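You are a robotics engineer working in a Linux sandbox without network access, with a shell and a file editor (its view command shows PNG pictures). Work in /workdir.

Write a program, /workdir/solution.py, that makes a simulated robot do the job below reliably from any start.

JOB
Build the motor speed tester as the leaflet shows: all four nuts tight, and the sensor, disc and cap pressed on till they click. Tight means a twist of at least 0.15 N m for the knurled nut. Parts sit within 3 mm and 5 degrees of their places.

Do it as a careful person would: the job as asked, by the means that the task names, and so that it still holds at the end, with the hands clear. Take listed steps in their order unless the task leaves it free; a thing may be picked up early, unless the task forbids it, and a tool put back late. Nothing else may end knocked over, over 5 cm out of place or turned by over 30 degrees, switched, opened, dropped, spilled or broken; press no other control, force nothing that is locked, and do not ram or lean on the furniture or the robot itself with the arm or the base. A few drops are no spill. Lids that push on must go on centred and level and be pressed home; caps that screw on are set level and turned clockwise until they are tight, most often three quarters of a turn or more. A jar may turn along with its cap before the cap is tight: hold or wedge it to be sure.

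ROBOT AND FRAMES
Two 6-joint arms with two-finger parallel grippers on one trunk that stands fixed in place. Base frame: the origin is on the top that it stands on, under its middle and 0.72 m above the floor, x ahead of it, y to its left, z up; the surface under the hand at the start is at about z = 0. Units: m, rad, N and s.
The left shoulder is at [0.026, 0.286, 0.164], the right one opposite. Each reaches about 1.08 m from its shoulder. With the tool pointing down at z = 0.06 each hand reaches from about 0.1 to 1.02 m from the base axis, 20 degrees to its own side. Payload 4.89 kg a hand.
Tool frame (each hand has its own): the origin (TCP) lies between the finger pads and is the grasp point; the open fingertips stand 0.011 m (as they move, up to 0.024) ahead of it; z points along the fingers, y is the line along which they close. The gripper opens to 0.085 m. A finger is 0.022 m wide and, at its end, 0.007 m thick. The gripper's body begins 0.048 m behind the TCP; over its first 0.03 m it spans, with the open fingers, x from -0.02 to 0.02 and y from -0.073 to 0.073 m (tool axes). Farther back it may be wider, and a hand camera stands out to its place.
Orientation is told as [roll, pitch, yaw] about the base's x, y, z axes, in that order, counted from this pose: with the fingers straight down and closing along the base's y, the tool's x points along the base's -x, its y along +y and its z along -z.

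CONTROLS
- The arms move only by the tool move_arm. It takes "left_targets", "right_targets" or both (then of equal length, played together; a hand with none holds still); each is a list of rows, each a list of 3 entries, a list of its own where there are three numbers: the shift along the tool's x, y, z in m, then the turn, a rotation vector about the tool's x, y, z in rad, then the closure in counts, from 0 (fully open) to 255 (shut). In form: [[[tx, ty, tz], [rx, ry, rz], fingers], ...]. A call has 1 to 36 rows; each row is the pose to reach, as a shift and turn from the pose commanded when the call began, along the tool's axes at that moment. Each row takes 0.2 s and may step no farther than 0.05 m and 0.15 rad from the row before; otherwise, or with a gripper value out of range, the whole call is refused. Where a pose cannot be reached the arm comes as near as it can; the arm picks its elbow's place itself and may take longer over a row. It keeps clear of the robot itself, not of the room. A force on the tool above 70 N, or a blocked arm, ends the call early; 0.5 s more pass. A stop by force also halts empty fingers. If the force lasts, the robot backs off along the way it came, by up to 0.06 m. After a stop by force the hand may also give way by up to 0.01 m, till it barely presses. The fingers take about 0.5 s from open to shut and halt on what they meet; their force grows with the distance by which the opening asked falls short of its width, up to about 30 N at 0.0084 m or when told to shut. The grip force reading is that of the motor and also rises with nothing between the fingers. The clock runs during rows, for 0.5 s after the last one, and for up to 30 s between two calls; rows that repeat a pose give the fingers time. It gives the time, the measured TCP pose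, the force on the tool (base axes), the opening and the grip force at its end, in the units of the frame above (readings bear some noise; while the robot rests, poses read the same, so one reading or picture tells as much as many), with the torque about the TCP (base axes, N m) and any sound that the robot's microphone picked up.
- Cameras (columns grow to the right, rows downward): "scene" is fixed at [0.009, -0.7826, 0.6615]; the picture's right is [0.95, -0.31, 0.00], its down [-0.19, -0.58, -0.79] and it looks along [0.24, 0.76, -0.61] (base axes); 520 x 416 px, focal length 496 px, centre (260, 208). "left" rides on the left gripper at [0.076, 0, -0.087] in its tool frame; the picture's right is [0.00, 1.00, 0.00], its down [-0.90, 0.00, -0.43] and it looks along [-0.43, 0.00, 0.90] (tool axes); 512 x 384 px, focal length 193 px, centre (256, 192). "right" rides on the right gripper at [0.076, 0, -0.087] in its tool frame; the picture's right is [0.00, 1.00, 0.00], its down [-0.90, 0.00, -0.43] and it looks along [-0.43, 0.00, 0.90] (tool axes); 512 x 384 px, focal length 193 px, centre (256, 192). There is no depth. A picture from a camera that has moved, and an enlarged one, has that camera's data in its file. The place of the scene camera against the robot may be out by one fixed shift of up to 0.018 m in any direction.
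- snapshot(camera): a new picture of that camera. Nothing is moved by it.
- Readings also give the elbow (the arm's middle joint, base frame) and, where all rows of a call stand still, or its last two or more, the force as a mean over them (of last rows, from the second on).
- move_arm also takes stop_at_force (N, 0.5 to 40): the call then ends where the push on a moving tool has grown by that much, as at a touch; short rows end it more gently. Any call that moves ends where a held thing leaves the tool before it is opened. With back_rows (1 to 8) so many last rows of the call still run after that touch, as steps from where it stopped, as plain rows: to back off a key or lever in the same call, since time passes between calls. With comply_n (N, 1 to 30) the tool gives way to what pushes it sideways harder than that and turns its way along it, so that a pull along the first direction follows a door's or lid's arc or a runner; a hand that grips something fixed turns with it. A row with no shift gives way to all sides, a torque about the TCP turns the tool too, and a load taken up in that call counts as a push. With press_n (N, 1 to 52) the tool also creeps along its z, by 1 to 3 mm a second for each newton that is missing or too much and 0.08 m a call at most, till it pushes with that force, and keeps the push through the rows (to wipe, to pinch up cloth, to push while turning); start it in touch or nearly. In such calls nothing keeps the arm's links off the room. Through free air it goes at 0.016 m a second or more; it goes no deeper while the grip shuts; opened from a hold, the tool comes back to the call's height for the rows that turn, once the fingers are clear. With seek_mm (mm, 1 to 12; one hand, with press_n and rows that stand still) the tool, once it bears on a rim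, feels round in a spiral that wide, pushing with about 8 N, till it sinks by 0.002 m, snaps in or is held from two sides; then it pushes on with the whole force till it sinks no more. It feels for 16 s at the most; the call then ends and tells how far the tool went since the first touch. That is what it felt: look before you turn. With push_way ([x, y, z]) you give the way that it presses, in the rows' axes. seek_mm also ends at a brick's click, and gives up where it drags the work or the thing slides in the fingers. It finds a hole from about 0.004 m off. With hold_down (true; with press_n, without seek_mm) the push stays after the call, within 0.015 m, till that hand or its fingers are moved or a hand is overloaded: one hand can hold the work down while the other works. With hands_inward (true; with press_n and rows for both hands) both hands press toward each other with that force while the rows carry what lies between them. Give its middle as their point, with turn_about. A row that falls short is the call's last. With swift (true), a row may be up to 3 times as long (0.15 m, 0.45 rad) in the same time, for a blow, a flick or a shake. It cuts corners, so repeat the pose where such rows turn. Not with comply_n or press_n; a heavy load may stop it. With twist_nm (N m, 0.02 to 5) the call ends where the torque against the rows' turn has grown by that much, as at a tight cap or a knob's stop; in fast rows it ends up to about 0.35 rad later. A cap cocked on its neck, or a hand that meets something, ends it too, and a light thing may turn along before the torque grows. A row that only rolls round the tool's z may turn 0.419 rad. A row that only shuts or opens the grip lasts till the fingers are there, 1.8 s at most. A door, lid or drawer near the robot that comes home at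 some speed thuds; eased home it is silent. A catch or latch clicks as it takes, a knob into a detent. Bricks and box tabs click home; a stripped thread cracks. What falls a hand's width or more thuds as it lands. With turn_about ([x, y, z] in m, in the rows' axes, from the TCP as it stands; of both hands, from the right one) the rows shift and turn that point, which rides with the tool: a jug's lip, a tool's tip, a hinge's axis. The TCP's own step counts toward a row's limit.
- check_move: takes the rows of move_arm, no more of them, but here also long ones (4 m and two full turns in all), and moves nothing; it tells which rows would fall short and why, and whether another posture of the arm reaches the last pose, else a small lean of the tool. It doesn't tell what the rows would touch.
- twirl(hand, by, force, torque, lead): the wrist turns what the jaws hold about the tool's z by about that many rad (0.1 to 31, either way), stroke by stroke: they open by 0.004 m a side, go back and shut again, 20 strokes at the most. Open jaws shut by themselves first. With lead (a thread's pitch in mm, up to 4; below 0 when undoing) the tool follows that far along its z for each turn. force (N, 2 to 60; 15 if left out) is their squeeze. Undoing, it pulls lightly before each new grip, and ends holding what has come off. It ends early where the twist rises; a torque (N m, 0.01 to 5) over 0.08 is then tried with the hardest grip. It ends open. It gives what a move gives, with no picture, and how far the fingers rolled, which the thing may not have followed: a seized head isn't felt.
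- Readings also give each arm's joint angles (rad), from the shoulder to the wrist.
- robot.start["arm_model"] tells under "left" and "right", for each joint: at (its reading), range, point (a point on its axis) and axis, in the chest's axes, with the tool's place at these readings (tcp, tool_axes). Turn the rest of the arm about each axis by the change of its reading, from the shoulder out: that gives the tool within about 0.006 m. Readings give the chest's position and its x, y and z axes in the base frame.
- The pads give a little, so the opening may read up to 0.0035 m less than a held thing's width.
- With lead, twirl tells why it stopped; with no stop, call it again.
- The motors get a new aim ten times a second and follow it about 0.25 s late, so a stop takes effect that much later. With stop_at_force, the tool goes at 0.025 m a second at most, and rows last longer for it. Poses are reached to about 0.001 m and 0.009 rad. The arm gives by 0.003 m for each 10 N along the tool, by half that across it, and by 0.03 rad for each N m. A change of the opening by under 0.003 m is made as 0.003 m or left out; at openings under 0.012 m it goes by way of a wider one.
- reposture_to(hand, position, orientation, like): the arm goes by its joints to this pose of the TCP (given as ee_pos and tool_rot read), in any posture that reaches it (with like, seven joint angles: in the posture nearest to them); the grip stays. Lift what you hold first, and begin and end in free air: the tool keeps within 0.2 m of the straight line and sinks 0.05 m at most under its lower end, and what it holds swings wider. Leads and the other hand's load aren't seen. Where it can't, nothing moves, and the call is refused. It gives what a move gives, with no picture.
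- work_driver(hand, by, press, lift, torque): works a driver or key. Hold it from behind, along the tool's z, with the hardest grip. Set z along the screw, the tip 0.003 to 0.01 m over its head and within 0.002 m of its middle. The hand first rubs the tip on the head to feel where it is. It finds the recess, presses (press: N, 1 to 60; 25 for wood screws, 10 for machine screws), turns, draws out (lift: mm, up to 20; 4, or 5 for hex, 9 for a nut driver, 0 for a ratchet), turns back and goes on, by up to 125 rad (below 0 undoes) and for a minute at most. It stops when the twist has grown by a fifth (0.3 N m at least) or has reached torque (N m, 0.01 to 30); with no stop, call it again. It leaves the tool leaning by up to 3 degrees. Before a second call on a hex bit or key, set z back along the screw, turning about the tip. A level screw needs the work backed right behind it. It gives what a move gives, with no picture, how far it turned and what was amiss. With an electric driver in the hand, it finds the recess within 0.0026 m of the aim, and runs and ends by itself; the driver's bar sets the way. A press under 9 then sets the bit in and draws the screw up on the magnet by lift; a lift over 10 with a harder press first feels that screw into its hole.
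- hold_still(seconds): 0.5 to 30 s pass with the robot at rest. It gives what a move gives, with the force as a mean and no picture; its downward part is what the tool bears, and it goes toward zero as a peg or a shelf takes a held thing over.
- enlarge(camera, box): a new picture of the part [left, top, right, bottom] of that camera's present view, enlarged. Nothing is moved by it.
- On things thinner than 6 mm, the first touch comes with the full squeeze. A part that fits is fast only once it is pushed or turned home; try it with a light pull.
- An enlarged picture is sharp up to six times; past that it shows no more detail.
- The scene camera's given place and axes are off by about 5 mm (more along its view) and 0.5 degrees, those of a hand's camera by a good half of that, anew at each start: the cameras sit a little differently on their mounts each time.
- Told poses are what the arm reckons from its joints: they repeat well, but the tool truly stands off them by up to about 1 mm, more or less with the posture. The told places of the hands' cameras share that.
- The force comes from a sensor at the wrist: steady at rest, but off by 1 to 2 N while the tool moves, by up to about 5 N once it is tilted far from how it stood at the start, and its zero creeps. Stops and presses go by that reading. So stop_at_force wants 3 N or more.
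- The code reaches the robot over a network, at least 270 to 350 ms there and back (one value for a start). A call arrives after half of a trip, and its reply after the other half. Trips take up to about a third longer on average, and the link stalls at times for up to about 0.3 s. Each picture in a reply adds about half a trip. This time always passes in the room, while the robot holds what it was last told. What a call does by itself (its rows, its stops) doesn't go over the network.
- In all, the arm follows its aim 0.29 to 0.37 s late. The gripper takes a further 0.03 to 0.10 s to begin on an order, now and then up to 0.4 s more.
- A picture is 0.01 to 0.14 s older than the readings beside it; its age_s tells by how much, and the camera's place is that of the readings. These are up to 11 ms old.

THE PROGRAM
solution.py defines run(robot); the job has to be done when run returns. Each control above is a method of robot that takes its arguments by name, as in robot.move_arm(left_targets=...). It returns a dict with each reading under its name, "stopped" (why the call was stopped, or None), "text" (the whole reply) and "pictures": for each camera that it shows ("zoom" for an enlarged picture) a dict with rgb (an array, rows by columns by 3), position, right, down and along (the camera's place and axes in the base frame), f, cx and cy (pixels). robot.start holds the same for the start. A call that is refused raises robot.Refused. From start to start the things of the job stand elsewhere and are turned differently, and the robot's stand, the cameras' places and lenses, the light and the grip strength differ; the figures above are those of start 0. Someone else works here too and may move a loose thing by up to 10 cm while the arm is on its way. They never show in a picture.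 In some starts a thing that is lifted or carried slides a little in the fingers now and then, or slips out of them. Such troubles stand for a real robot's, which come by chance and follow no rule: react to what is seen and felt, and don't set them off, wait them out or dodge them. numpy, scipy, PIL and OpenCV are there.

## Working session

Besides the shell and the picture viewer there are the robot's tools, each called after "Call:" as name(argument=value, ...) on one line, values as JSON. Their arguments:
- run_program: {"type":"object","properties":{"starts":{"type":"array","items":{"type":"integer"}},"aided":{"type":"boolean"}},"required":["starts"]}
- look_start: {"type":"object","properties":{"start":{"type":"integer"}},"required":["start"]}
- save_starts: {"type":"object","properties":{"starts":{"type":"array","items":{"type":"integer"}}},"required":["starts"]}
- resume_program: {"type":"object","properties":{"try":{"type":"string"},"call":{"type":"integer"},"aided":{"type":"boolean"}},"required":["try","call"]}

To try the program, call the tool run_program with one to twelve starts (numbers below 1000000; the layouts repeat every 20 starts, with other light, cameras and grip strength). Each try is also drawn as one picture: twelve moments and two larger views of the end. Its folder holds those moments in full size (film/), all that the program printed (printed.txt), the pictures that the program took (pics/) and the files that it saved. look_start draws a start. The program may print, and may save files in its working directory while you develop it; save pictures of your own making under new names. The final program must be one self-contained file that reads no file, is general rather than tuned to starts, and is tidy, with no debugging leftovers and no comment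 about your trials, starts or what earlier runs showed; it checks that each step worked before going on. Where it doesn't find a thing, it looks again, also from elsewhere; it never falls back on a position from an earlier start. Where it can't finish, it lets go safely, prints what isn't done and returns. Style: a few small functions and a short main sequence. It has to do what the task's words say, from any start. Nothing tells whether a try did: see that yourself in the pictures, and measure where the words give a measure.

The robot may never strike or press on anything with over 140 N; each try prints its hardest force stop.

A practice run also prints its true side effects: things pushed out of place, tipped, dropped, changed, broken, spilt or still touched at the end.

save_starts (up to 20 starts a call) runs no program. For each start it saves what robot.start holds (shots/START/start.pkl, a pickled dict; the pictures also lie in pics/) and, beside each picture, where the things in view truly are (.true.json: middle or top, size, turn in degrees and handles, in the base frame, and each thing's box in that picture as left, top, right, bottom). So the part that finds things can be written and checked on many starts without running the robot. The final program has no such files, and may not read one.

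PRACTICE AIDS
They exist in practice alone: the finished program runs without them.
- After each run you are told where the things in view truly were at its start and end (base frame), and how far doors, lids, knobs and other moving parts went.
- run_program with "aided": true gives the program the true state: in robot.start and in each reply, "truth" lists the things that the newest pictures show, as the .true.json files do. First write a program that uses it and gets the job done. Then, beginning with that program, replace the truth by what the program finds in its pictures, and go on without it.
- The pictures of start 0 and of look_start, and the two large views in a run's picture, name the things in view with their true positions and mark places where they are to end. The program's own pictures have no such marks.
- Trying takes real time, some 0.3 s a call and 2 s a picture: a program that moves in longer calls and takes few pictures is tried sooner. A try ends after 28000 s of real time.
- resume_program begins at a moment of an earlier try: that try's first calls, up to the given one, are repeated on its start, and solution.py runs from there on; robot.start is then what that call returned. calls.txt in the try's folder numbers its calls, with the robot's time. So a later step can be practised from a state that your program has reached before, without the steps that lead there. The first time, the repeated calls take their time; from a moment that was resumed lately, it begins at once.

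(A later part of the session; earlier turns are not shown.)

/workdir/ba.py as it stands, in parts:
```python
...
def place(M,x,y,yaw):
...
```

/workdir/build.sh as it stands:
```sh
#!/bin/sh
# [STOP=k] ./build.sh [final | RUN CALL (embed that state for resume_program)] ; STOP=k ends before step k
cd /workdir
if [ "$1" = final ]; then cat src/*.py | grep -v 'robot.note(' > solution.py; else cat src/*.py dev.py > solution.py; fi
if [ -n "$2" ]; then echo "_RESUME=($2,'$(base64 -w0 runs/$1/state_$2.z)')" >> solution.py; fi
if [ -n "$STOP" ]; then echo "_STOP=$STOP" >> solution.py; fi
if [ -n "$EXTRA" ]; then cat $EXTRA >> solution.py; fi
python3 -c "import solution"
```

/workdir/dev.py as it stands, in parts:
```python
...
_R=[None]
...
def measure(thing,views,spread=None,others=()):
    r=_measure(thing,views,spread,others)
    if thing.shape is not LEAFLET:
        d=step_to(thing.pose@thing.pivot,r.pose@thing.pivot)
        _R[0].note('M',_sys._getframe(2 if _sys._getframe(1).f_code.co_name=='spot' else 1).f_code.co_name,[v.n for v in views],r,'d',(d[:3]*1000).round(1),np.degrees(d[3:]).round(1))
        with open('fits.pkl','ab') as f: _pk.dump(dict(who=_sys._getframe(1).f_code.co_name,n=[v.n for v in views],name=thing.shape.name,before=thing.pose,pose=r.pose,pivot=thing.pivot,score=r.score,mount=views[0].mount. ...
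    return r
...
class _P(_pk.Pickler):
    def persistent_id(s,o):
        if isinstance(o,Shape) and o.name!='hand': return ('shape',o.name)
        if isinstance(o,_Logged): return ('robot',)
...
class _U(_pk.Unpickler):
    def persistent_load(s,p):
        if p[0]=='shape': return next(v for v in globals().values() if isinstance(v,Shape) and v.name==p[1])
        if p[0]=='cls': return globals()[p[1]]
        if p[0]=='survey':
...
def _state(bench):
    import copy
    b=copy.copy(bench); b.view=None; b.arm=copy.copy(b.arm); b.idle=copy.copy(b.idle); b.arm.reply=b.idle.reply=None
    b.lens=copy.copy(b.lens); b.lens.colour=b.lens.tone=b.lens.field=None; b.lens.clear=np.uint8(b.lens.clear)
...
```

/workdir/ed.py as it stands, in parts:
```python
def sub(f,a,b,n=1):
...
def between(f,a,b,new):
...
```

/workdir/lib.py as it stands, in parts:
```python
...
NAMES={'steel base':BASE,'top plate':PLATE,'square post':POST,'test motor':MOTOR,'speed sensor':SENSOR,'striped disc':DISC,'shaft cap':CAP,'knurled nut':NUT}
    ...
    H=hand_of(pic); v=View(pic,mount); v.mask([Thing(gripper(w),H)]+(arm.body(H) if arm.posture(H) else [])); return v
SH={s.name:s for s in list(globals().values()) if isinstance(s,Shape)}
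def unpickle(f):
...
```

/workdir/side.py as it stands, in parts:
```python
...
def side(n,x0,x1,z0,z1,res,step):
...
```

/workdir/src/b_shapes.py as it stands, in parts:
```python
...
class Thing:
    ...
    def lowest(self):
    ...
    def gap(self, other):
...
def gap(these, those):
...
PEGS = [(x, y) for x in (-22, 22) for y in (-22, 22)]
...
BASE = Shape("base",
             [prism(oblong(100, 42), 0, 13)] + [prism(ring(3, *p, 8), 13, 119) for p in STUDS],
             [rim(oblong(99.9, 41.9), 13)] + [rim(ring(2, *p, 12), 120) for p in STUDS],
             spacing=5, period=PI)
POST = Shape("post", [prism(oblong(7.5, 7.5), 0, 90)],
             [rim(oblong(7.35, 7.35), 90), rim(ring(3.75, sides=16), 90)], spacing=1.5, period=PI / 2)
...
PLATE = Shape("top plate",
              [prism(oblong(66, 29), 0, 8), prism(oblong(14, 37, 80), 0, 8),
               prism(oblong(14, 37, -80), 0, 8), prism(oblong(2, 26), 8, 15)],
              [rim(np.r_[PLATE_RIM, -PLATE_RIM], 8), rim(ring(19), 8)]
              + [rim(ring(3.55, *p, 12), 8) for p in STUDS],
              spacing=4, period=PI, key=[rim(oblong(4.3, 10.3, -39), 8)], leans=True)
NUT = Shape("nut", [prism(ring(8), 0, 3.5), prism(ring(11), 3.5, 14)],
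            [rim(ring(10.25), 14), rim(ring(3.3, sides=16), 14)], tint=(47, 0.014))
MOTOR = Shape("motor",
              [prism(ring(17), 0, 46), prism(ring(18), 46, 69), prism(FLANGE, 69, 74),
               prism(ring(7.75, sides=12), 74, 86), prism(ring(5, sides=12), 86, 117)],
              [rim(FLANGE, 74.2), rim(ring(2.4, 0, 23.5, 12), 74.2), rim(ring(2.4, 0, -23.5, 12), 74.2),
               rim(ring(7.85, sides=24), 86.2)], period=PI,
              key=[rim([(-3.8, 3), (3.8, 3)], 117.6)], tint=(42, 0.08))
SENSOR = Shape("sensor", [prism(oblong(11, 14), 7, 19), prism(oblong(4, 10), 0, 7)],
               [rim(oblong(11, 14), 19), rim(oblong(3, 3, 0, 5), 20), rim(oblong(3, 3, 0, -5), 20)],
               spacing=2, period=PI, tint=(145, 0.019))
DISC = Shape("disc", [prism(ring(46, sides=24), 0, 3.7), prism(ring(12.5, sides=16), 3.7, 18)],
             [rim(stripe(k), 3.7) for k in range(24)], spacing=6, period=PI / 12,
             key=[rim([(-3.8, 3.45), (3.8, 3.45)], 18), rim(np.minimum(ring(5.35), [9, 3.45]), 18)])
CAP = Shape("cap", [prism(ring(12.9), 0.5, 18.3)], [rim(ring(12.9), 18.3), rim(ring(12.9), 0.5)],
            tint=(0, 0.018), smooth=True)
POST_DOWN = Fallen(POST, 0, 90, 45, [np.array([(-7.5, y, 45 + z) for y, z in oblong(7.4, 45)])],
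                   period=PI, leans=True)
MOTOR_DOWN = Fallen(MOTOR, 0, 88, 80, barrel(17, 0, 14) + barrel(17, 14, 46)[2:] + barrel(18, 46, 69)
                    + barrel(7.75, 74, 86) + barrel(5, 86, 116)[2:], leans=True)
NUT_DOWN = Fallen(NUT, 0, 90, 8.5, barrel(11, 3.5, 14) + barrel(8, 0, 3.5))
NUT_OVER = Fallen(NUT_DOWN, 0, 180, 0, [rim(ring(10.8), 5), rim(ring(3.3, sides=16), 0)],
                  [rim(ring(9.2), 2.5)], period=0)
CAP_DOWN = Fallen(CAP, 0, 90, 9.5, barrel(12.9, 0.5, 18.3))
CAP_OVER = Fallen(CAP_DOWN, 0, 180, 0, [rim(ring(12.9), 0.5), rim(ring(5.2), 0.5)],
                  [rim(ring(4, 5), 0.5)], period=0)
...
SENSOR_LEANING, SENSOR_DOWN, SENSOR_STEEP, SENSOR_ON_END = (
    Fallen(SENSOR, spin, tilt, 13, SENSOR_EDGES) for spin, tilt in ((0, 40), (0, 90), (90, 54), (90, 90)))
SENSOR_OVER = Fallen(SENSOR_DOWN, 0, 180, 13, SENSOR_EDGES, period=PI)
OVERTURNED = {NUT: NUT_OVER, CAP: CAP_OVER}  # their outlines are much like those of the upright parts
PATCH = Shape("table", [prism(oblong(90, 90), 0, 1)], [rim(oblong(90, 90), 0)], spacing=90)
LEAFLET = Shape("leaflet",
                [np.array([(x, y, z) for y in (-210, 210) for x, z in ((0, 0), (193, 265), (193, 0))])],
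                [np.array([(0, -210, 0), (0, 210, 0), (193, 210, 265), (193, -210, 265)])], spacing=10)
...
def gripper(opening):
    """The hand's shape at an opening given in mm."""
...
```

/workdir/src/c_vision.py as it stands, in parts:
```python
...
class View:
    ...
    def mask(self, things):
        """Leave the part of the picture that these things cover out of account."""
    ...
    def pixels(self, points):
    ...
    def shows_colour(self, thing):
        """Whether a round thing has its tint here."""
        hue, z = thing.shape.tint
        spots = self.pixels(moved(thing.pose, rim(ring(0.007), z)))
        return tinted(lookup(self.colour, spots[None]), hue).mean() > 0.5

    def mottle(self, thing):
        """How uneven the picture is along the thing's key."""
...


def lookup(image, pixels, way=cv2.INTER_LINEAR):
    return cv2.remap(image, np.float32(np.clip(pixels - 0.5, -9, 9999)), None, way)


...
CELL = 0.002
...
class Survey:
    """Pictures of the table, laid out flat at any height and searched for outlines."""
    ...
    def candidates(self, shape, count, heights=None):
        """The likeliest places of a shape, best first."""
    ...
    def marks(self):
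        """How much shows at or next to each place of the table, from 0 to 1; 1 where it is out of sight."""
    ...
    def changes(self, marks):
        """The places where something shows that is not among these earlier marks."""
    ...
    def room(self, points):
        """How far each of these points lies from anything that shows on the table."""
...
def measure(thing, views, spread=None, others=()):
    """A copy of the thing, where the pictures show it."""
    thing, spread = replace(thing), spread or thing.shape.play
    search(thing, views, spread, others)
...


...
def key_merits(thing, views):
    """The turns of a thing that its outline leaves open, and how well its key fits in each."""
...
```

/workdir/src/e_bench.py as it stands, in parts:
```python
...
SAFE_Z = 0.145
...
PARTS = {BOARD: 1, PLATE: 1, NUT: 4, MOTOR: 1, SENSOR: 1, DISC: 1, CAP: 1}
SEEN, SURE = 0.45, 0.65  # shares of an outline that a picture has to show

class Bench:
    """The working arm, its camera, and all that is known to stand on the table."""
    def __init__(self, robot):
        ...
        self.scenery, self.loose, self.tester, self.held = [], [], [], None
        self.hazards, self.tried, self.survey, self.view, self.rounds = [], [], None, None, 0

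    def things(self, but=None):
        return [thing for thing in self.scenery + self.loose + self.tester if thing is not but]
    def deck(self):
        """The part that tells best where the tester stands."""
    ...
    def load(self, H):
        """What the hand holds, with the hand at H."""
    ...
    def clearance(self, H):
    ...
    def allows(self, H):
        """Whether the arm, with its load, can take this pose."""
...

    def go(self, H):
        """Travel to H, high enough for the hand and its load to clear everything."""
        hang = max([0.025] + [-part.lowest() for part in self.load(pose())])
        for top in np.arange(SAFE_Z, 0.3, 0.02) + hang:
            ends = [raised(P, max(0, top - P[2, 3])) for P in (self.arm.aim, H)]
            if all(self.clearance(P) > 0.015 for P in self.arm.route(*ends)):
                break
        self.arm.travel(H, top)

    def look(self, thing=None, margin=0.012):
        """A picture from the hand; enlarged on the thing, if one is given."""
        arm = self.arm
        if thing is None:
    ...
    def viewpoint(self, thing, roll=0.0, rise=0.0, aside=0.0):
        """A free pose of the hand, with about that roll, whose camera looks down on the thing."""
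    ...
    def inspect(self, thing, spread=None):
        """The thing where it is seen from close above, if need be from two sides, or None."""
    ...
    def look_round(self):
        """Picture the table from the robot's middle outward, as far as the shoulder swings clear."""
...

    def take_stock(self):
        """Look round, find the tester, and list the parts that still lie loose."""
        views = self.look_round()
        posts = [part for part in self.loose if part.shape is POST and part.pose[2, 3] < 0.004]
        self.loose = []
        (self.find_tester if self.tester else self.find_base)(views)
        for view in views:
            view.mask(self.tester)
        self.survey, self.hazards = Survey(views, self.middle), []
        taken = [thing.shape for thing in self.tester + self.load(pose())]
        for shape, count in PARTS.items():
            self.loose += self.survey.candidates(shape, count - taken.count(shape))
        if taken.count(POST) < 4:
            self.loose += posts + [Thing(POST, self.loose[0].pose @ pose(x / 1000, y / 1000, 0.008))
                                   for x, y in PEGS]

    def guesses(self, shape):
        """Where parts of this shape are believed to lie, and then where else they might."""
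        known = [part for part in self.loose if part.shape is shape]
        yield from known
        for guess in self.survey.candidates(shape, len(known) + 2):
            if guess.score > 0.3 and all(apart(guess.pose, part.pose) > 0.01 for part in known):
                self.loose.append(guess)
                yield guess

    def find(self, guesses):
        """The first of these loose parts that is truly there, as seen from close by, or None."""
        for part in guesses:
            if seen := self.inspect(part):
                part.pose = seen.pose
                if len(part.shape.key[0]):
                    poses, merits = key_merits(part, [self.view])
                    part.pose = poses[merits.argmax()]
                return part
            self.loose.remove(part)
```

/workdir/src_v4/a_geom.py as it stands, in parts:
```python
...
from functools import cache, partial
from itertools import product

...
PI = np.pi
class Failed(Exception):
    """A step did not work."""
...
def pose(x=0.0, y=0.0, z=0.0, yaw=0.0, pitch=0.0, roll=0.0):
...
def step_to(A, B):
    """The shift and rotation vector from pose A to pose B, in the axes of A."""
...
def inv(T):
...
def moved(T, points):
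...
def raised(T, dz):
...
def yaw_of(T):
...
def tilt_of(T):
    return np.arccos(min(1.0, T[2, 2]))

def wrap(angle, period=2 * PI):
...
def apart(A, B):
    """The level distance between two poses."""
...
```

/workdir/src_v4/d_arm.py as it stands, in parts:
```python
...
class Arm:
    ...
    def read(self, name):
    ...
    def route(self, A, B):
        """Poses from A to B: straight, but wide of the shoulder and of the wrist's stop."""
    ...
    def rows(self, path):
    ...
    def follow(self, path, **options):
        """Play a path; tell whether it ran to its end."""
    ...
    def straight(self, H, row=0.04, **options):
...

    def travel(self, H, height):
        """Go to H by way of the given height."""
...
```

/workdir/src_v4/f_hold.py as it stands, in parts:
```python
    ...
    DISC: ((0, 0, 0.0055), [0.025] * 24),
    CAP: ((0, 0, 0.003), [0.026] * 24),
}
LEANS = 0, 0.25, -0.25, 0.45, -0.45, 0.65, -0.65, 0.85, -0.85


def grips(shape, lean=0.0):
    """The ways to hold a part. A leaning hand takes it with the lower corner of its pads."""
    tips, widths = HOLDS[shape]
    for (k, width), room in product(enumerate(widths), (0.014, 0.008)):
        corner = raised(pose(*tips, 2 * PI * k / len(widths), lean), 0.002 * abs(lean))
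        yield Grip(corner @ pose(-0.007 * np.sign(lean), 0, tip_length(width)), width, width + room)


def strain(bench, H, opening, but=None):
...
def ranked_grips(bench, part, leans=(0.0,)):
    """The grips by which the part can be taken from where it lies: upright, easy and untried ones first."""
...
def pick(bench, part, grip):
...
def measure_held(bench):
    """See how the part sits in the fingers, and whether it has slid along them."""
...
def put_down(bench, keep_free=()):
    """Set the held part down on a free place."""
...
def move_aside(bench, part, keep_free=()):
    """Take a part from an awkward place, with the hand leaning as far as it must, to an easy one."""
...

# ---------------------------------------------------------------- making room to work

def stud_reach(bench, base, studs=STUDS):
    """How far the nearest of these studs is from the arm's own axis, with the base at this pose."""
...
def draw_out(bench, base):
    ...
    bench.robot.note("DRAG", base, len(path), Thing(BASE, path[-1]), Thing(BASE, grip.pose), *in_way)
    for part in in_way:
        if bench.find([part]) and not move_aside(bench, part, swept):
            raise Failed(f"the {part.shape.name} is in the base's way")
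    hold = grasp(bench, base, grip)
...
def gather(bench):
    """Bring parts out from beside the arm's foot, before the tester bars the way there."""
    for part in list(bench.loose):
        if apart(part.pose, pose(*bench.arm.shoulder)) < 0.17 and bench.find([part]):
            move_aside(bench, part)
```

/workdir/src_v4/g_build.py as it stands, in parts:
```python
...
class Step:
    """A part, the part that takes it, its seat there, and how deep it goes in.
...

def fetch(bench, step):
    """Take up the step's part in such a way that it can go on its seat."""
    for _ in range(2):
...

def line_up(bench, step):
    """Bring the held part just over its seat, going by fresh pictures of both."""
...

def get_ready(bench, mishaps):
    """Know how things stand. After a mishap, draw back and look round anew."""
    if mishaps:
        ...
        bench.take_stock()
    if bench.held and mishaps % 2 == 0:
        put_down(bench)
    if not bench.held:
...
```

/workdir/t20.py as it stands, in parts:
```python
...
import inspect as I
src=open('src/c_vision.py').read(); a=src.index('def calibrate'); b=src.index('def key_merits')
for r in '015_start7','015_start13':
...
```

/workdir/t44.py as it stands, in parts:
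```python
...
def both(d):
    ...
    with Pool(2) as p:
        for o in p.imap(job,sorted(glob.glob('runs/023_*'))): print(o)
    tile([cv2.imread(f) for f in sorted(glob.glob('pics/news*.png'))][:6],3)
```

```bash
cd /workdir && python3 - <<'E'
from ed import *
f='src/c_vision.py'
between(f,'    def mottle(self','\n\ndef lookup','''    def mottled(self, thing):
        """Whether the picture is uneven along the thing's key."""
        tones = lookup(self.tone, self.pixels(moved(thing.pose, thing.shape.key[0]))[None]).mean(2)
        return abs(tones - np.roll(tones, 3)).mean() > 0.075
''')
f='src/e_bench.py'
sub(f,"SEEN, SURE = 0.45, 0.65  #","SEEN, SURE, PLAIN = 0.45, 0.6, 0.85  #")
sub(f,'''        self.hazards, self.tried, self.survey, self.view, self.rounds = [], [], None, None, 0
''','''        self.hazards, self.tried, self.survey, self.view, self.rounds = [], [], None, None, 0
        self.marks, self.changes = 1.0, []
''')
between(f,'    def go(self, H):','    def look(self','''    def go(self, H):
        """Travel to H, high and wide enough for the hand and its load to clear everything."""
        hang, ways = max([0.025] + [-part.lowest() for part in self.load(pose())]), []
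        for top, wide in product(np.arange(SAFE_Z, 0.3, 0.025) + hang, (0, 0.3, 0.42)):
            up, level, down = self.arm.way(H, top, wide)
            faults = sum(not self.allows(P) or self.clearance(P) < 0.015 for P in level)
            ways.append((faults, up + level + down))
            if not faults:
                break
        self.arm.travel(min(ways, key=lambda way: way[0])[1])

''')
between(f,'    def take_stock(self):',None,'''    def take_stock(self):
        """Look round, find the tester, and list the parts that lie loose and the places that changed."""
        hand, views = self.arm.hand, self.look_round()
        posts = [part for part in self.loose if part.shape is POST and part.pose[2, 3] < 0.004]
        self.loose = []
        (self.find_tester if self.tester else self.find_base)(views)
        for view in views:
            view.mask(self.tester)
        self.survey, self.hazards = Survey(views, self.middle), []
        self.changes = sorted(self.survey.changes(self.marks), key=partial(apart, hand))
        self.marks = np.minimum(self.marks, self.survey.marks())
        taken = [thing.shape.upright for thing in self.tester + self.load(pose())]
        for shape, count in PARTS.items():
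            self.loose += self.survey.candidates(shape, count - taken.count(shape))
        if taken.count(POST) < 4:
            self.loose += posts + [Thing(POST, self.loose[0].pose @ pose(x / 1000, y / 1000, 0.008))
                                   for x, y in PEGS]

    def recognise(self, shape, place):
        """Such a part, standing or fallen, where a close picture shows one about this place; or None."""
        patch = Thing(PATCH, pose(*place[:2, 3]))
        self.go(self.viewpoint(patch))
        view, fits = self.look(patch), []
        near = Survey([view], place[1, 3], place[0, 3], (0.07, 0.07))
        floors = [0.0, 0.012] + [0.112] * (self.deck().shape is PLATE and apart(place, self.deck().pose) < 0.15)
        for kind in [shape] + [kind for kind in shape.falls if kind not in OVERTURNED.values()]:
            for guess in near.candidates(kind, 2, floors):
                spread = np.maximum(kind.play, [0, 0, 0.005 * (guess.pose[2, 3] > 0), 0, 0, 0])
                if guess.score > 0.28:
                    fits.append(measure(guess, [view], tuple(spread), self.tester))
        fitted = [thing for thing in self.tester if thing.shape is shape]
        return max([fit for fit in fits if fit.score > (0.8 if shape is POST else SURE)
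                    and all(apart(fit.pose, thing.pose) > 0.008 for thing in fitted)],
                   key=lambda fit: fit.score, default=None)

    def find(self, part):
        """A part that is believed to lie loose, as it is seen from close by; None if it is not there."""
        seen = self.inspect(part)
        self.loose = [thing for thing in self.loose if thing is not part]
        if not seen or seen.score < PLAIN:
            seen = self.recognise(part.shape.upright, part.pose)
            seen = seen and self.inspect(seen)
        return seen and self.note(seen)

    def note(self, part):
        """List a part that the last picture shows, turned and the way up that its key tells."""
        overturned = replace(part, shape=OVERTURNED.get(part.shape, part.shape))
        if part.shape in OVERTURNED and self.view.mottled(overturned):
            part = overturned
        elif part.shape in (PLATE, MOTOR, DISC):
            poses, merits = key_merits(part, [self.view])
            part.pose = poses[merits.argmax()]
        self.loose = [part] + [thing for thing in self.loose if thing.shape.upright is not part.shape.upright
                               or apart(thing.pose, part.pose) > 0.012]
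        return part

    def find_any(self, shape, fell):
        """A loose part of this shape, or None. After a fall, the places that changed come first."""
        def known():
            return (self.find(part) for part in list(self.loose) if part.shape.upright is shape)

        def strays():
            places = self.changes + [self.deck().pose @ pose(x) for x in (-0.05, 0.05)]
            return (self.find(stray) for place in places if (stray := self.recognise(shape, place)))

        def others():
            return (self.find(guess) for guess in self.survey.candidates(shape, 3) if guess.score > 0.3)

        for source in (strays, known, others) if fell else (known, others, strays):
            if part := next(filter(None, source()), None):
                return part
''')
f='src/d_arm.py'
between(f,'    def travel(self',None,'''    def way(self, H, height, wide=0.0):
        """The poses up to the given height, along it no nearer the arm's axis than wide, and down to H."""
        def outward(P):
            line = P[:2, 3] - self.shoulder[:2]
            return pose(*line * max(0, wide / np.hypot(*line) - 1)) @ P

        top = max(height, H[2, 3])
        A, B = raised(self.aim, max(0, top - self.aim[2, 3])), raised(H, top - H[2, 3])
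        return [[P for ends in zip(leg, leg[1:]) if abs(step_to(*ends)).max() > 1e-4 for P in self.route(*ends)]
                for leg in ([self.aim, A], [A, outward(A), outward(B), B], [B, H])]

    def travel(self, path):
        if not self.follow(path) and (self.reply["stopped"] or apart(self.aim, path[-1]) > 0.03):
            raise Failed("the arm did not get there")

    def stand_aside(self):
        """Draw the hand in and swing it out to the arm's own side."""
        rest = pose(*self.shoulder[:2], 0.35, -1.4 * self.sign) @ pose(0.485 - 0.065 * self.sign)
        if apart(self.aim, rest) > 0.02:
            line = self.aim[:2, 3] - self.shoulder[:2]
            for H in pose(*self.shoulder[:2] + 0.42 * line / np.hypot(*line), 0.35), rest:
                self.travel(sum(self.way(H, 0.35), []))
''')
E
grep -n "find(\|guesses\|SURE" src/*.py
```

```text
src/e_bench.py:10:SEEN, SURE, PLAIN = 0.45, 0.6, 0.85  # shares of an outline that a picture has to show
src/e_bench.py:155:        guesses = Survey(views, self.middle).candidates(deck.shape, 2, [deck.pose[2, 3].round(3)])
src/e_bench.py:156:        for guess in [before] + [guess for guess in guesses if apart(guess.pose, deck.pose) < 0.15]:
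src/e_bench.py:159:            if seen and (guess is before or seen.score > SURE):
src/e_bench.py:194:        return max([fit for fit in fits if fit.score > (0.8 if shape is POST else SURE)
src/e_bench.py:198:    def find(self, part):
src/e_bench.py:222:            return (self.find(part) for part in list(self.loose) if part.shape.upright is shape)
src/e_bench.py:226:            return (self.find(stray) for place in places if (stray := self.recognise(shape, place)))
src/e_bench.py:229:            return (self.find(guess) for guess in self.survey.candidates(shape, 3) if guess.score > 0.3)
src/f_hold.py:203:        if bench.find([part]) and not move_aside(bench, part, swept):
src/f_hold.py:218:            if motor := bench.find(motors):
src/f_hold.py:231:        if apart(part.pose, pose(*bench.arm.shoulder)) < 0.17 and bench.find([part]):
src/g_build.py:54:        part = bench.find(bench.guesses(step.shape))
src/g_build.py:131:        if not part or part.score < SURE and not (shape is NUT and bench.view.shows_colour(part)):
```

```bash
cd /workdir && python3 - <<'E'
from ed import *
f='src/e_bench.py'
sub(f,"SEEN, SURE, PLAIN = 0.45, 0.6, 0.85  #","SEEN, SURE, PLAIN = 0.45, 0.65, 0.85  #")
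between(f,'    def recognise(self',None,'''    def recognise(self, shape, place):
        """Such a part, standing or fallen, where a close picture shows one about this place; or None."""
        patch = Thing(PATCH, pose(*place[:2, 3]))
        self.go(self.viewpoint(patch))
        view, fits = self.look(patch), []
        near = Survey([view], place[1, 3], place[0, 3], (0.07, 0.07))
        floors = [0.0, 0.012] + [0.112] * (self.deck().shape is PLATE and apart(place, self.deck().pose) < 0.15)
        for kind in [shape] + [kind for kind in shape.falls if kind not in OVERTURNED.values()]:
            fits += [measure(guess, [view], np.maximum(kind.play, [0, 0, 0.005 * (guess.pose[2, 3] > 0), 0, 0, 0]),
                             self.tester) for guess in near.candidates(kind, 2, floors) if guess.score > 0.25]
        for fit in sorted(fits, key=lambda fit: -fit.score):
            if (fit.score > {POST: 0.8, MOTOR: 0.55}.get(shape, SURE) and (not shape.tint or view.shows_colour(fit))
                    and all(apart(fit.pose, part.pose) > 0.008 for part in self.tester if part.shape is shape)):
                return fit

    def find(self, part):
        """A part that is believed to lie loose, as it is seen from close by; None if it is not there."""
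        seen, shape = self.inspect(part), part.shape.upright
        self.loose = [thing for thing in self.loose if thing is not part]
        if not seen or seen.score < PLAIN and shape.falls:
            seen = self.recognise(shape, part.pose)
            seen = seen and self.inspect(seen)
        return seen and self.enlist(seen)

    def enlist(self, part):
        """List a part that the last picture shows, turned and the way up that its key tells."""
        shape = part.shape.upright
        if part.shape in OVERTURNED and self.view.mottled(replace(part, shape=OVERTURNED[shape])):
            part.shape = OVERTURNED[shape]
        elif part.shape in (PLATE, MOTOR, DISC):
            poses, merits = key_merits(part, [self.view])
            part.pose = poses[merits.argmax()]
        self.loose = [part] + [thing for thing in self.loose if thing.shape.upright is not shape
                               or shape in (POST, NUT) and apart(thing.pose, part.pose) > 0.012]
        return part

    def find_all(self, shape, fell):
        """The loose parts of this shape, one by one. After a fall, the places that changed come first."""
        places = self.changes + [self.deck().pose @ pose(x) for x in (-0.05, 0.05)]
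        strays = (self.recognise(shape, place) for place in places)
        known = (part for part in list(self.loose) if part.shape.upright is shape)

        def others():
            yield from (guess for guess in self.survey.candidates(shape, 3) if guess.score > 0.3)

        guesses = chain(strays, known, others()) if fell else chain(known, others(), strays)
        return filter(None, map(self.find, filter(None, guesses)))
''')
sub('src/a_geom.py','from itertools import product','from itertools import chain, product')
sub('src/c_vision.py','thing, spread = replace(thing), spread or thing.shape.play','thing, spread = replace(thing), thing.shape.play if spread is None else spread')
sub('src/c_vision.py','hue).mean() > 0.5','hue).mean() > 0.45')
sub('src/c_vision.py','"""Whether a round thing has its tint here."""','"""Whether the thing has its tint here."""')
f='src/f_hold.py'
sub(f,'''    CAP: ((0, 0, 0.003), [0.026] * 24),
''','''    CAP: ((0, 0, 0.003), [0.026] * 24),
    POST_DOWN: ((0, 0, 0.002), [0.015] * 2),
    MOTOR_DOWN: ((-0.054, 0, 0.009), [0.034] * 2),
    NUT_DOWN: ((0.0025, 0, 0.0045), [0.022] * 2),
    NUT_OVER: ((0, 0, 0.002), [0.022] * 24),
    CAP_DOWN: ((0.002, 0, 0.006), [0.026] * 2),
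    CAP_OVER: ((0, 0, 0.003), [0.026] * 24),
    SENSOR_LEANING: ((0, 0, 0.005), [0.028] * 2),
    SENSOR_DOWN: ((0, 0, 0.005), [0.028] * 2),
    SENSOR_STEEP: ((0, 0, 0.009), [0.022] * 2),
    SENSOR_ON_END: ((0, 0, 0.008), [0.022] * 2),
    SENSOR_OVER: ((0, 0, 0.003), [0.028] * 2),
''')
sub(f,'''

# ---------------------------------------------------------------- making room''','''

def tip_up(bench, part):
    """Take a fallen part with the hand leaning toward its top, and set it down leaning the other way."""
    shape = part.shape
    if shape is shape.upright or part.pose[2, 3] > 0.005:
        return None
    part.pose = pose(*part.pose[:2, 3], 0, yaw_of(part.pose))
    turn = tilt_of(shape.lie) - tilt_of(shape.tipped.lie)
    for grip in ranked_grips(bench, part, (turn / 2 + 0.15, turn / 2 + 0.05)):
        way = yaw_of(grip.pose)
        if not shape.period or abs(wrap(way, shape.period)) < 0.1:
            pick(bench, part, grip)
            bench.held = Thing(shape.tipped, bench.held.pose @ pose(yaw=way) @ shape.lie @ inv(shape.tipped.lie))
            return put_down(bench)


# ---------------------------------------------------------------- making room''')
sub(f,'''    for part in in_way:
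        if bench.find([part]) and not move_aside(bench, part, swept):
''','''    for part in filter(None, map(bench.find, in_way)):
        if not move_aside(bench, part, swept):
''')
sub(f,"if motor := bench.find(motors):","if motor := bench.find(motors[0]):")
sub(f,'''    for part in list(bench.loose):
        if apart(part.pose, pose(*bench.arm.shoulder)) < 0.17 and bench.find([part]):
            move_aside(bench, part)''','''    near = [part for part in bench.loose if apart(part.pose, pose(*bench.arm.shoulder)) < 0.17]
    for part in filter(None, map(bench.find, near)):
        move_aside(bench, part)''')
f='src/g_build.py'
between(f,'def fetch(','def line_up','''def fetch(bench, step, again):
    """Take up the step's part in such a way that it can go on its seat; if need be, stand it up first."""
    for part in bench.find_all(step.shape, fell=again):
        for _ in range(5):
            if part.shape is step.shape:
                for grip in ranked_grips(bench, part, LEANS[:5] if step.shape is PLATE else [0]):
                    if easiest_seat(bench, step, grip.pose, grip.width) is not None:
                        return pick(bench, part, grip)
            placed = tip_up(bench, part) or move_aside(bench, part)
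            part = placed and bench.find(placed)
            if not part:
                break
    raise Failed(f"no {step.shape.name} is to be seen within reach")


''')
sub(f,"fetch(bench, step)\n","fetch(bench, step, again)\n")
sub(f,'''def get_ready(bench, mishaps):''','''def get_ready(bench, step, mishaps):''')
sub(f,"    if bench.held and mishaps % 2 == 0:\n","    if bench.held and (mishaps % 2 == 0 or bench.held.shape is not step.shape or tilt_of(bench.held.pose) > 0.1):\n")
sub(f,"get_ready(bench, mishaps)\n","get_ready(bench, todo[0], mishaps)\n")
sub('src/a_geom.py','return np.arccos(min(1.0, T[2, 2]))','return np.arccos(np.clip(T[2, 2], -1, 1))')
E
cat > t47.py <<'E'
from lib import *
for n,s in list(globals().items()):
    if isinstance(s,Fallen) and n!='s':
        turn=tilt_of(s.lie)-tilt_of(s.tipped.lie); row=[]
        for lean in turn/2+.15,turn/2+.05,0:
            g=next(grips(s,lean)); w=round(g.width*1000)
            H2=s.tipped.lie@inv(s.lie)@g.pose
            row.append(f'lean {lean:.2f} low {Thing(gripper(w),g.pose).lowest()*1000:.1f}/{Thing(gripper(w+14),g.pose).lowest()*1000:.1f} put {tilt_of(H2):.2f} low {Thing(gripper(w),H2).lowest()*1000:.1f} gap {Thing(gripper(w+6),g.pose).gap(Thing(s,pose()))*1000:.1f}')
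        print(n,len(s.edges),f'h{s.height*1000:.0f}',' | '.join(row[:2]),'|',row[2][:22],row[2][-8:])
E
python3 t47.py
```

```text
POST_DOWN 52 h15 lean 0.94 low 0.7/1.0 put 0.64 low 34.3 gap 3.0 | lean 0.84 low 0.7/1.1 put 0.74 low 32.9 gap 3.0 | lean 0.00 low 2.0/2.6   gap 3.0
MOTOR_DOWN 228 h40 lean 0.92 low 7.7/8.8 put 0.62 low 15.3 gap -1.7 | lean 0.82 low 7.7/9.0 put 0.72 low 13.9 gap 1.5 | lean 0.00 low 9.0/10.9  gap 2.9
NUT_DOWN 130 h22 lean 0.94 low 3.2/3.8 put 0.64 low 0.3 gap 2.9 | lean 0.84 low 3.2/3.9 put 0.74 low -1.1 gap 2.9 | lean 0.00 low 4.5/5.6   gap 2.9
NUT_OVER 48 h14 lean 0.94 low 0.7/1.3 put 0.64 low 0.4 gap 2.9 | lean 0.84 low 0.7/1.4 put 0.74 low -1.0 gap 2.9 | lean 0.00 low 2.0/3.1   gap 2.9
CAP_DOWN 76 h26 lean 0.94 low 4.7/6.5 put 0.64 low 0.8 gap 3.1 | lean 0.84 low 4.7/6.8 put 0.74 low -0.6 gap 3.1 | lean 0.00 low 6.0/7.3   gap 3.0
CAP_OVER 64 h18 lean 0.94 low 1.7/3.5 put 0.64 low 2.3 gap 3.0 | lean 0.84 low 1.7/3.8 put 0.74 low 0.9 gap 3.0 | lean 0.00 low 3.0/4.3   gap 3.0
SENSOR_LEANING 124 h24 lean 0.50 low 4.1/5.4 put 0.20 low 4.4 gap 3.0 | lean 0.40 low 4.2/5.6 put 0.30 low 2.5 gap 3.0 | lean 0.00 low 5.0/6.5   gap 3.0
SENSOR_DOWN 164 h22 lean 0.94 low 3.7/4.5 put 0.64 low 2.3 gap 3.0 | lean 0.84 low 3.7/4.7 put 0.74 low 0.9 gap 3.0 | lean 0.00 low 5.0/6.5   gap 3.0
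SENSOR_STEEP 139 h31 lean 0.62 low 7.9/8.8 put 0.32 low 4.1 gap 3.0 | lean 0.52 low 8.1/9.0 put 0.42 low 2.3 gap 3.0 | lean 0.00 low 9.0/10.1  gap 3.0
SENSOR_ON_END 160 h28 lean 0.94 low 6.7/7.3 put 0.64 low 2.3 gap 3.0 | lean 0.84 low 6.7/7.4 put 0.74 low 0.9 gap 3.0 | lean 0.00 low 8.0/9.1   gap 3.0
SENSOR_OVER 162 h19 lean 0.94 low 1.7/2.5 put 0.64 low 0.3 gap 3.0 | lean 0.84 low 1.7/2.7 put 0.74 low -1.1 gap 3.0 | lean 0.00 low 3.0/4.5   gap 3.0
```

```bash
cd /workdir && sed -i 's/MOTOR_DOWN: ((-0.054, 0, 0.009)/MOTOR_DOWN: ((-0.06, 0, 0.009)/' src/f_hold.py && python3 t47.py | grep MOTOR && cat > x_fall.py <<'E'
ATTEMPTS=3
def easiest_seat(*a): return pose()
_NM={POST:'square post',NUT:'knurled nut',SENSOR:'speed sensor',CAP:'shaft cap',MOTOR:'test motor',DISC:'striped disc'}
def _tr(shape): return [(t['centre'],t['tilt']) for t in _R[0].truth if t['name']==_NM[shape]]
def fit(bench,step,again):
    "dev: let go of parts in mid-air, then recover them"
    R=_R[0]; arm=bench.arm; R.note('GATHERED')
    dice=np.random.default_rng(int(bench.robot.start['pictures']['scene']['rgb'].sum())%99991)
    for shape in dice.permutation(np.array([POST,NUT,SENSOR,CAP,MOTOR],object)):
        st=Step(shape,BASE,pose(),1,0)
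        try:
            fetch(bench,st,False)
            top=raised(arm.aim,.1-bench.load(arm.aim)[0].lowest()); arm.straight(top); far=False
            for _ in range(600):
                to=pose(dice.uniform(.25,.42),bench.middle+dice.uniform(-.2,.2),.16 if shape in(POST,MOTOR) else .1,dice.uniform(-PI,PI),dice.uniform(.3,1.)*(shape is not MOTOR or .3))
                if bench.allows(to) and bench.clearance(to)>.02 and bench.survey.room(to[None,None,:2,3])[0,0]>.025 and bench.load(to)[0].lowest()>.03: break
            bench.go(to)
            arm.opening+=arm.read('opening')+.02; bench.held=None
            r=R.move_arm(**arm.rows([arm.aim]*2)); arm.reply=r
            R.note('DROPPED',shape.name,to[:3,3],r['stopped'])
        except (Failed,R.Refused) as e:
            R.note('ERR0',shape.name,e); back_off(bench); continue
        for k in range(3):
            try:
                back_off(bench); bench.take_stock(); R.note('LANDED',shape.name,_tr(shape),'changes',[(P[:2,3]*1000).round().tolist() for P in bench.changes])
                if bench.held: put_down(bench)
                fetch(bench,st,True); measure_held(bench); R.note('RECOVERED',shape.name,k,_tr(shape)); put_down(bench); break
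            except (Failed,R.Refused) as e: R.note('ERR',shape.name,e)
    raise _Stop
E
cat >> dev.py <<'E'
_KN={v:k for k,v in list(globals().items()) if isinstance(v,Fallen)}
def _fmt(x,_f=_fmt): return _f(x).replace(x.shape.name,_KN[x.shape]) if isinstance(x,Thing) and x.shape in _KN else _f(x)
_rec=Bench.recognise
def _rec2(s,shape,place):
    global _QUIET
    _QUIET=[]
    try: r=_rec(s,shape,place)
    finally: q,_QUIET=_QUIET,None
    _R[0].note('RECOG',_R[0]._n,shape.name,(place[:2,3]*1000).round(),r,[(_KN.get(t.shape,'UP'),round(float(t.score),2)) for t in sorted(q,key=lambda t:-t.score)[:3]]); return r
Bench.recognise=_rec2
_QUIET=None
_pd=put_down
def put_down(bench,keep_free=()):
    r=_pd(bench,keep_free); _R[0].note('PUT',r); return r
E
python3 - <<'E'
from ed import *
sub('dev.py',"    if thing.shape is not LEAFLET:\n","    if _QUIET is not None: _QUIET.append(r)\n    elif thing.shape is not LEAFLET:\n")
sub('dev.py',"name=thing.shape.name,before","name=_KN.get(thing.shape,thing.shape.name),before")
sub('dev.py',"return ('shape',o.name)","return ('shape',next(k for k,v in globals().items() if v is o))")
sub('dev.py',"return next(v for v in globals().values() if isinstance(v,Shape) and v.name==p[1])","return globals()[p[1]]")
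sub('dev.py',"b.view=None;","b.view=None; b.marks=np.float16(b.marks).round(1);")
sub('lib.py',"SH={s.name:s for s in list(globals().values()) if isinstance(s,Shape)}","SH={(k if isinstance(s,Fallen) else s.name):s for k,s in list(globals().items()) if isinstance(s,Shape)}")
E
EXTRA=x_fall.py ./build.sh && echo ok
cat > t48.py <<'E'
from t44 import *
for d in sorted(glob.glob('runs/023_*')):
    b,old,now,T=both(d); fresh=cv2.GaussianBlur(np.linalg.norm(now.edges(0.0)[0],axis=2)*(1-old.marks()),(0,0),4); row=[]
    for P in now.changes(old.marks()):
        t=min([t for t in T if t['name'] in NAMES],key=lambda t:np.hypot(*(P[:2,3]-t['centre'][:2]))); e=np.hypot(*(P[:2,3]-t['centre'][:2]))
        at=tuple(((P[:2,3]-now.grid[0,0])/CELL).round().astype(int)[::-1])
        row.append(f"{t['name'].split()[1] if e<.06 else '-'}{t['tilt']}:{e*1000:.0f}mm:{fresh[at]:.2f}")
    print(d[-2:],*row)
E
sed -i '/^class News/,/^MOTOR.falls/d' t44.py; python3 t48.py
```

```text
MOTOR_DOWN 228 h40 lean 0.92 low 7.7/8.8 put 0.62 low 9.3 gap 0.2 | lean 0.82 low 7.7/9.0 put 0.72 low 7.9 gap 2.9 | lean 0.00 low 9.0/10.9  gap 2.9
ok
40 cap180:10mm:0.66 post90:13mm:0.65 disc0:39mm:0.59 motor88:52mm:0.58 motor88:13mm:0.55 sensor0:9mm:0.54 disc0:39mm:0.51 nut180:9mm:0.43
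44 nut0:9mm:0.67 motor88:35mm:0.66 nut180:5mm:0.64 post90:13mm:0.63 post90:17mm:0.59 cap0:17mm:0.56 -0:296mm:0.55 -0:316mm:0.46
45 sensor0:7mm:0.77 -88:136mm:0.73 disc0:38mm:0.71 post90:14mm:0.67 motor88:7mm:0.64 disc0:36mm:0.60 cap0:11mm:0.55 disc0:45mm:0.52
46 sensor180:6mm:0.73 -180:124mm:0.68 nut0:11mm:0.62 -88:64mm:0.56 nut0:10mm:0.55 -88:136mm:0.53 -88:101mm:0.50 nut0:9mm:0.48
50 motor86:28mm:0.65 disc0:34mm:0.64 disc0:39mm:0.60 nut0:7mm:0.59 post103:20mm:0.58 sensor0:11mm:0.53 post99:36mm:0.49 nut0:9mm:0.45
52 disc0:37mm:0.67 disc0:38mm:0.66 disc0:36mm:0.64 motor88:35mm:0.56 motor88:38mm:0.55 cap0:15mm:0.52 -88:243mm:0.44 -88:178mm:0.30
53 nut180:8mm:0.65 disc0:38mm:0.64 nut0:7mm:0.62 post90:18mm:0.57 sensor180:7mm:0.53 -0:333mm:0.52 motor88:24mm:0.51 nut180:5mm:0.50
54 post90:12mm:0.63 motor88:13mm:0.63 disc0:38mm:0.62 cap0:14mm:0.59 sensor54:11mm:0.51 -54:281mm:0.49 disc0:46mm:0.45 disc0:41mm:0.34
55 post90:14mm:0.66 motor88:22mm:0.66 nut0:3mm:0.63 post90:5mm:0.62 nut0:8mm:0.61 disc16:40mm:0.59 sensor40:16mm:0.56 -0:324mm:0.50
79 nut180:6mm:0.50 sensor40:11mm:0.49 post90:27mm:0.47 nut0:9mm:0.45 motor0:21mm:0.43 -0:286mm:0.40 -0:172mm:0.40 -40:315mm:0.38
```

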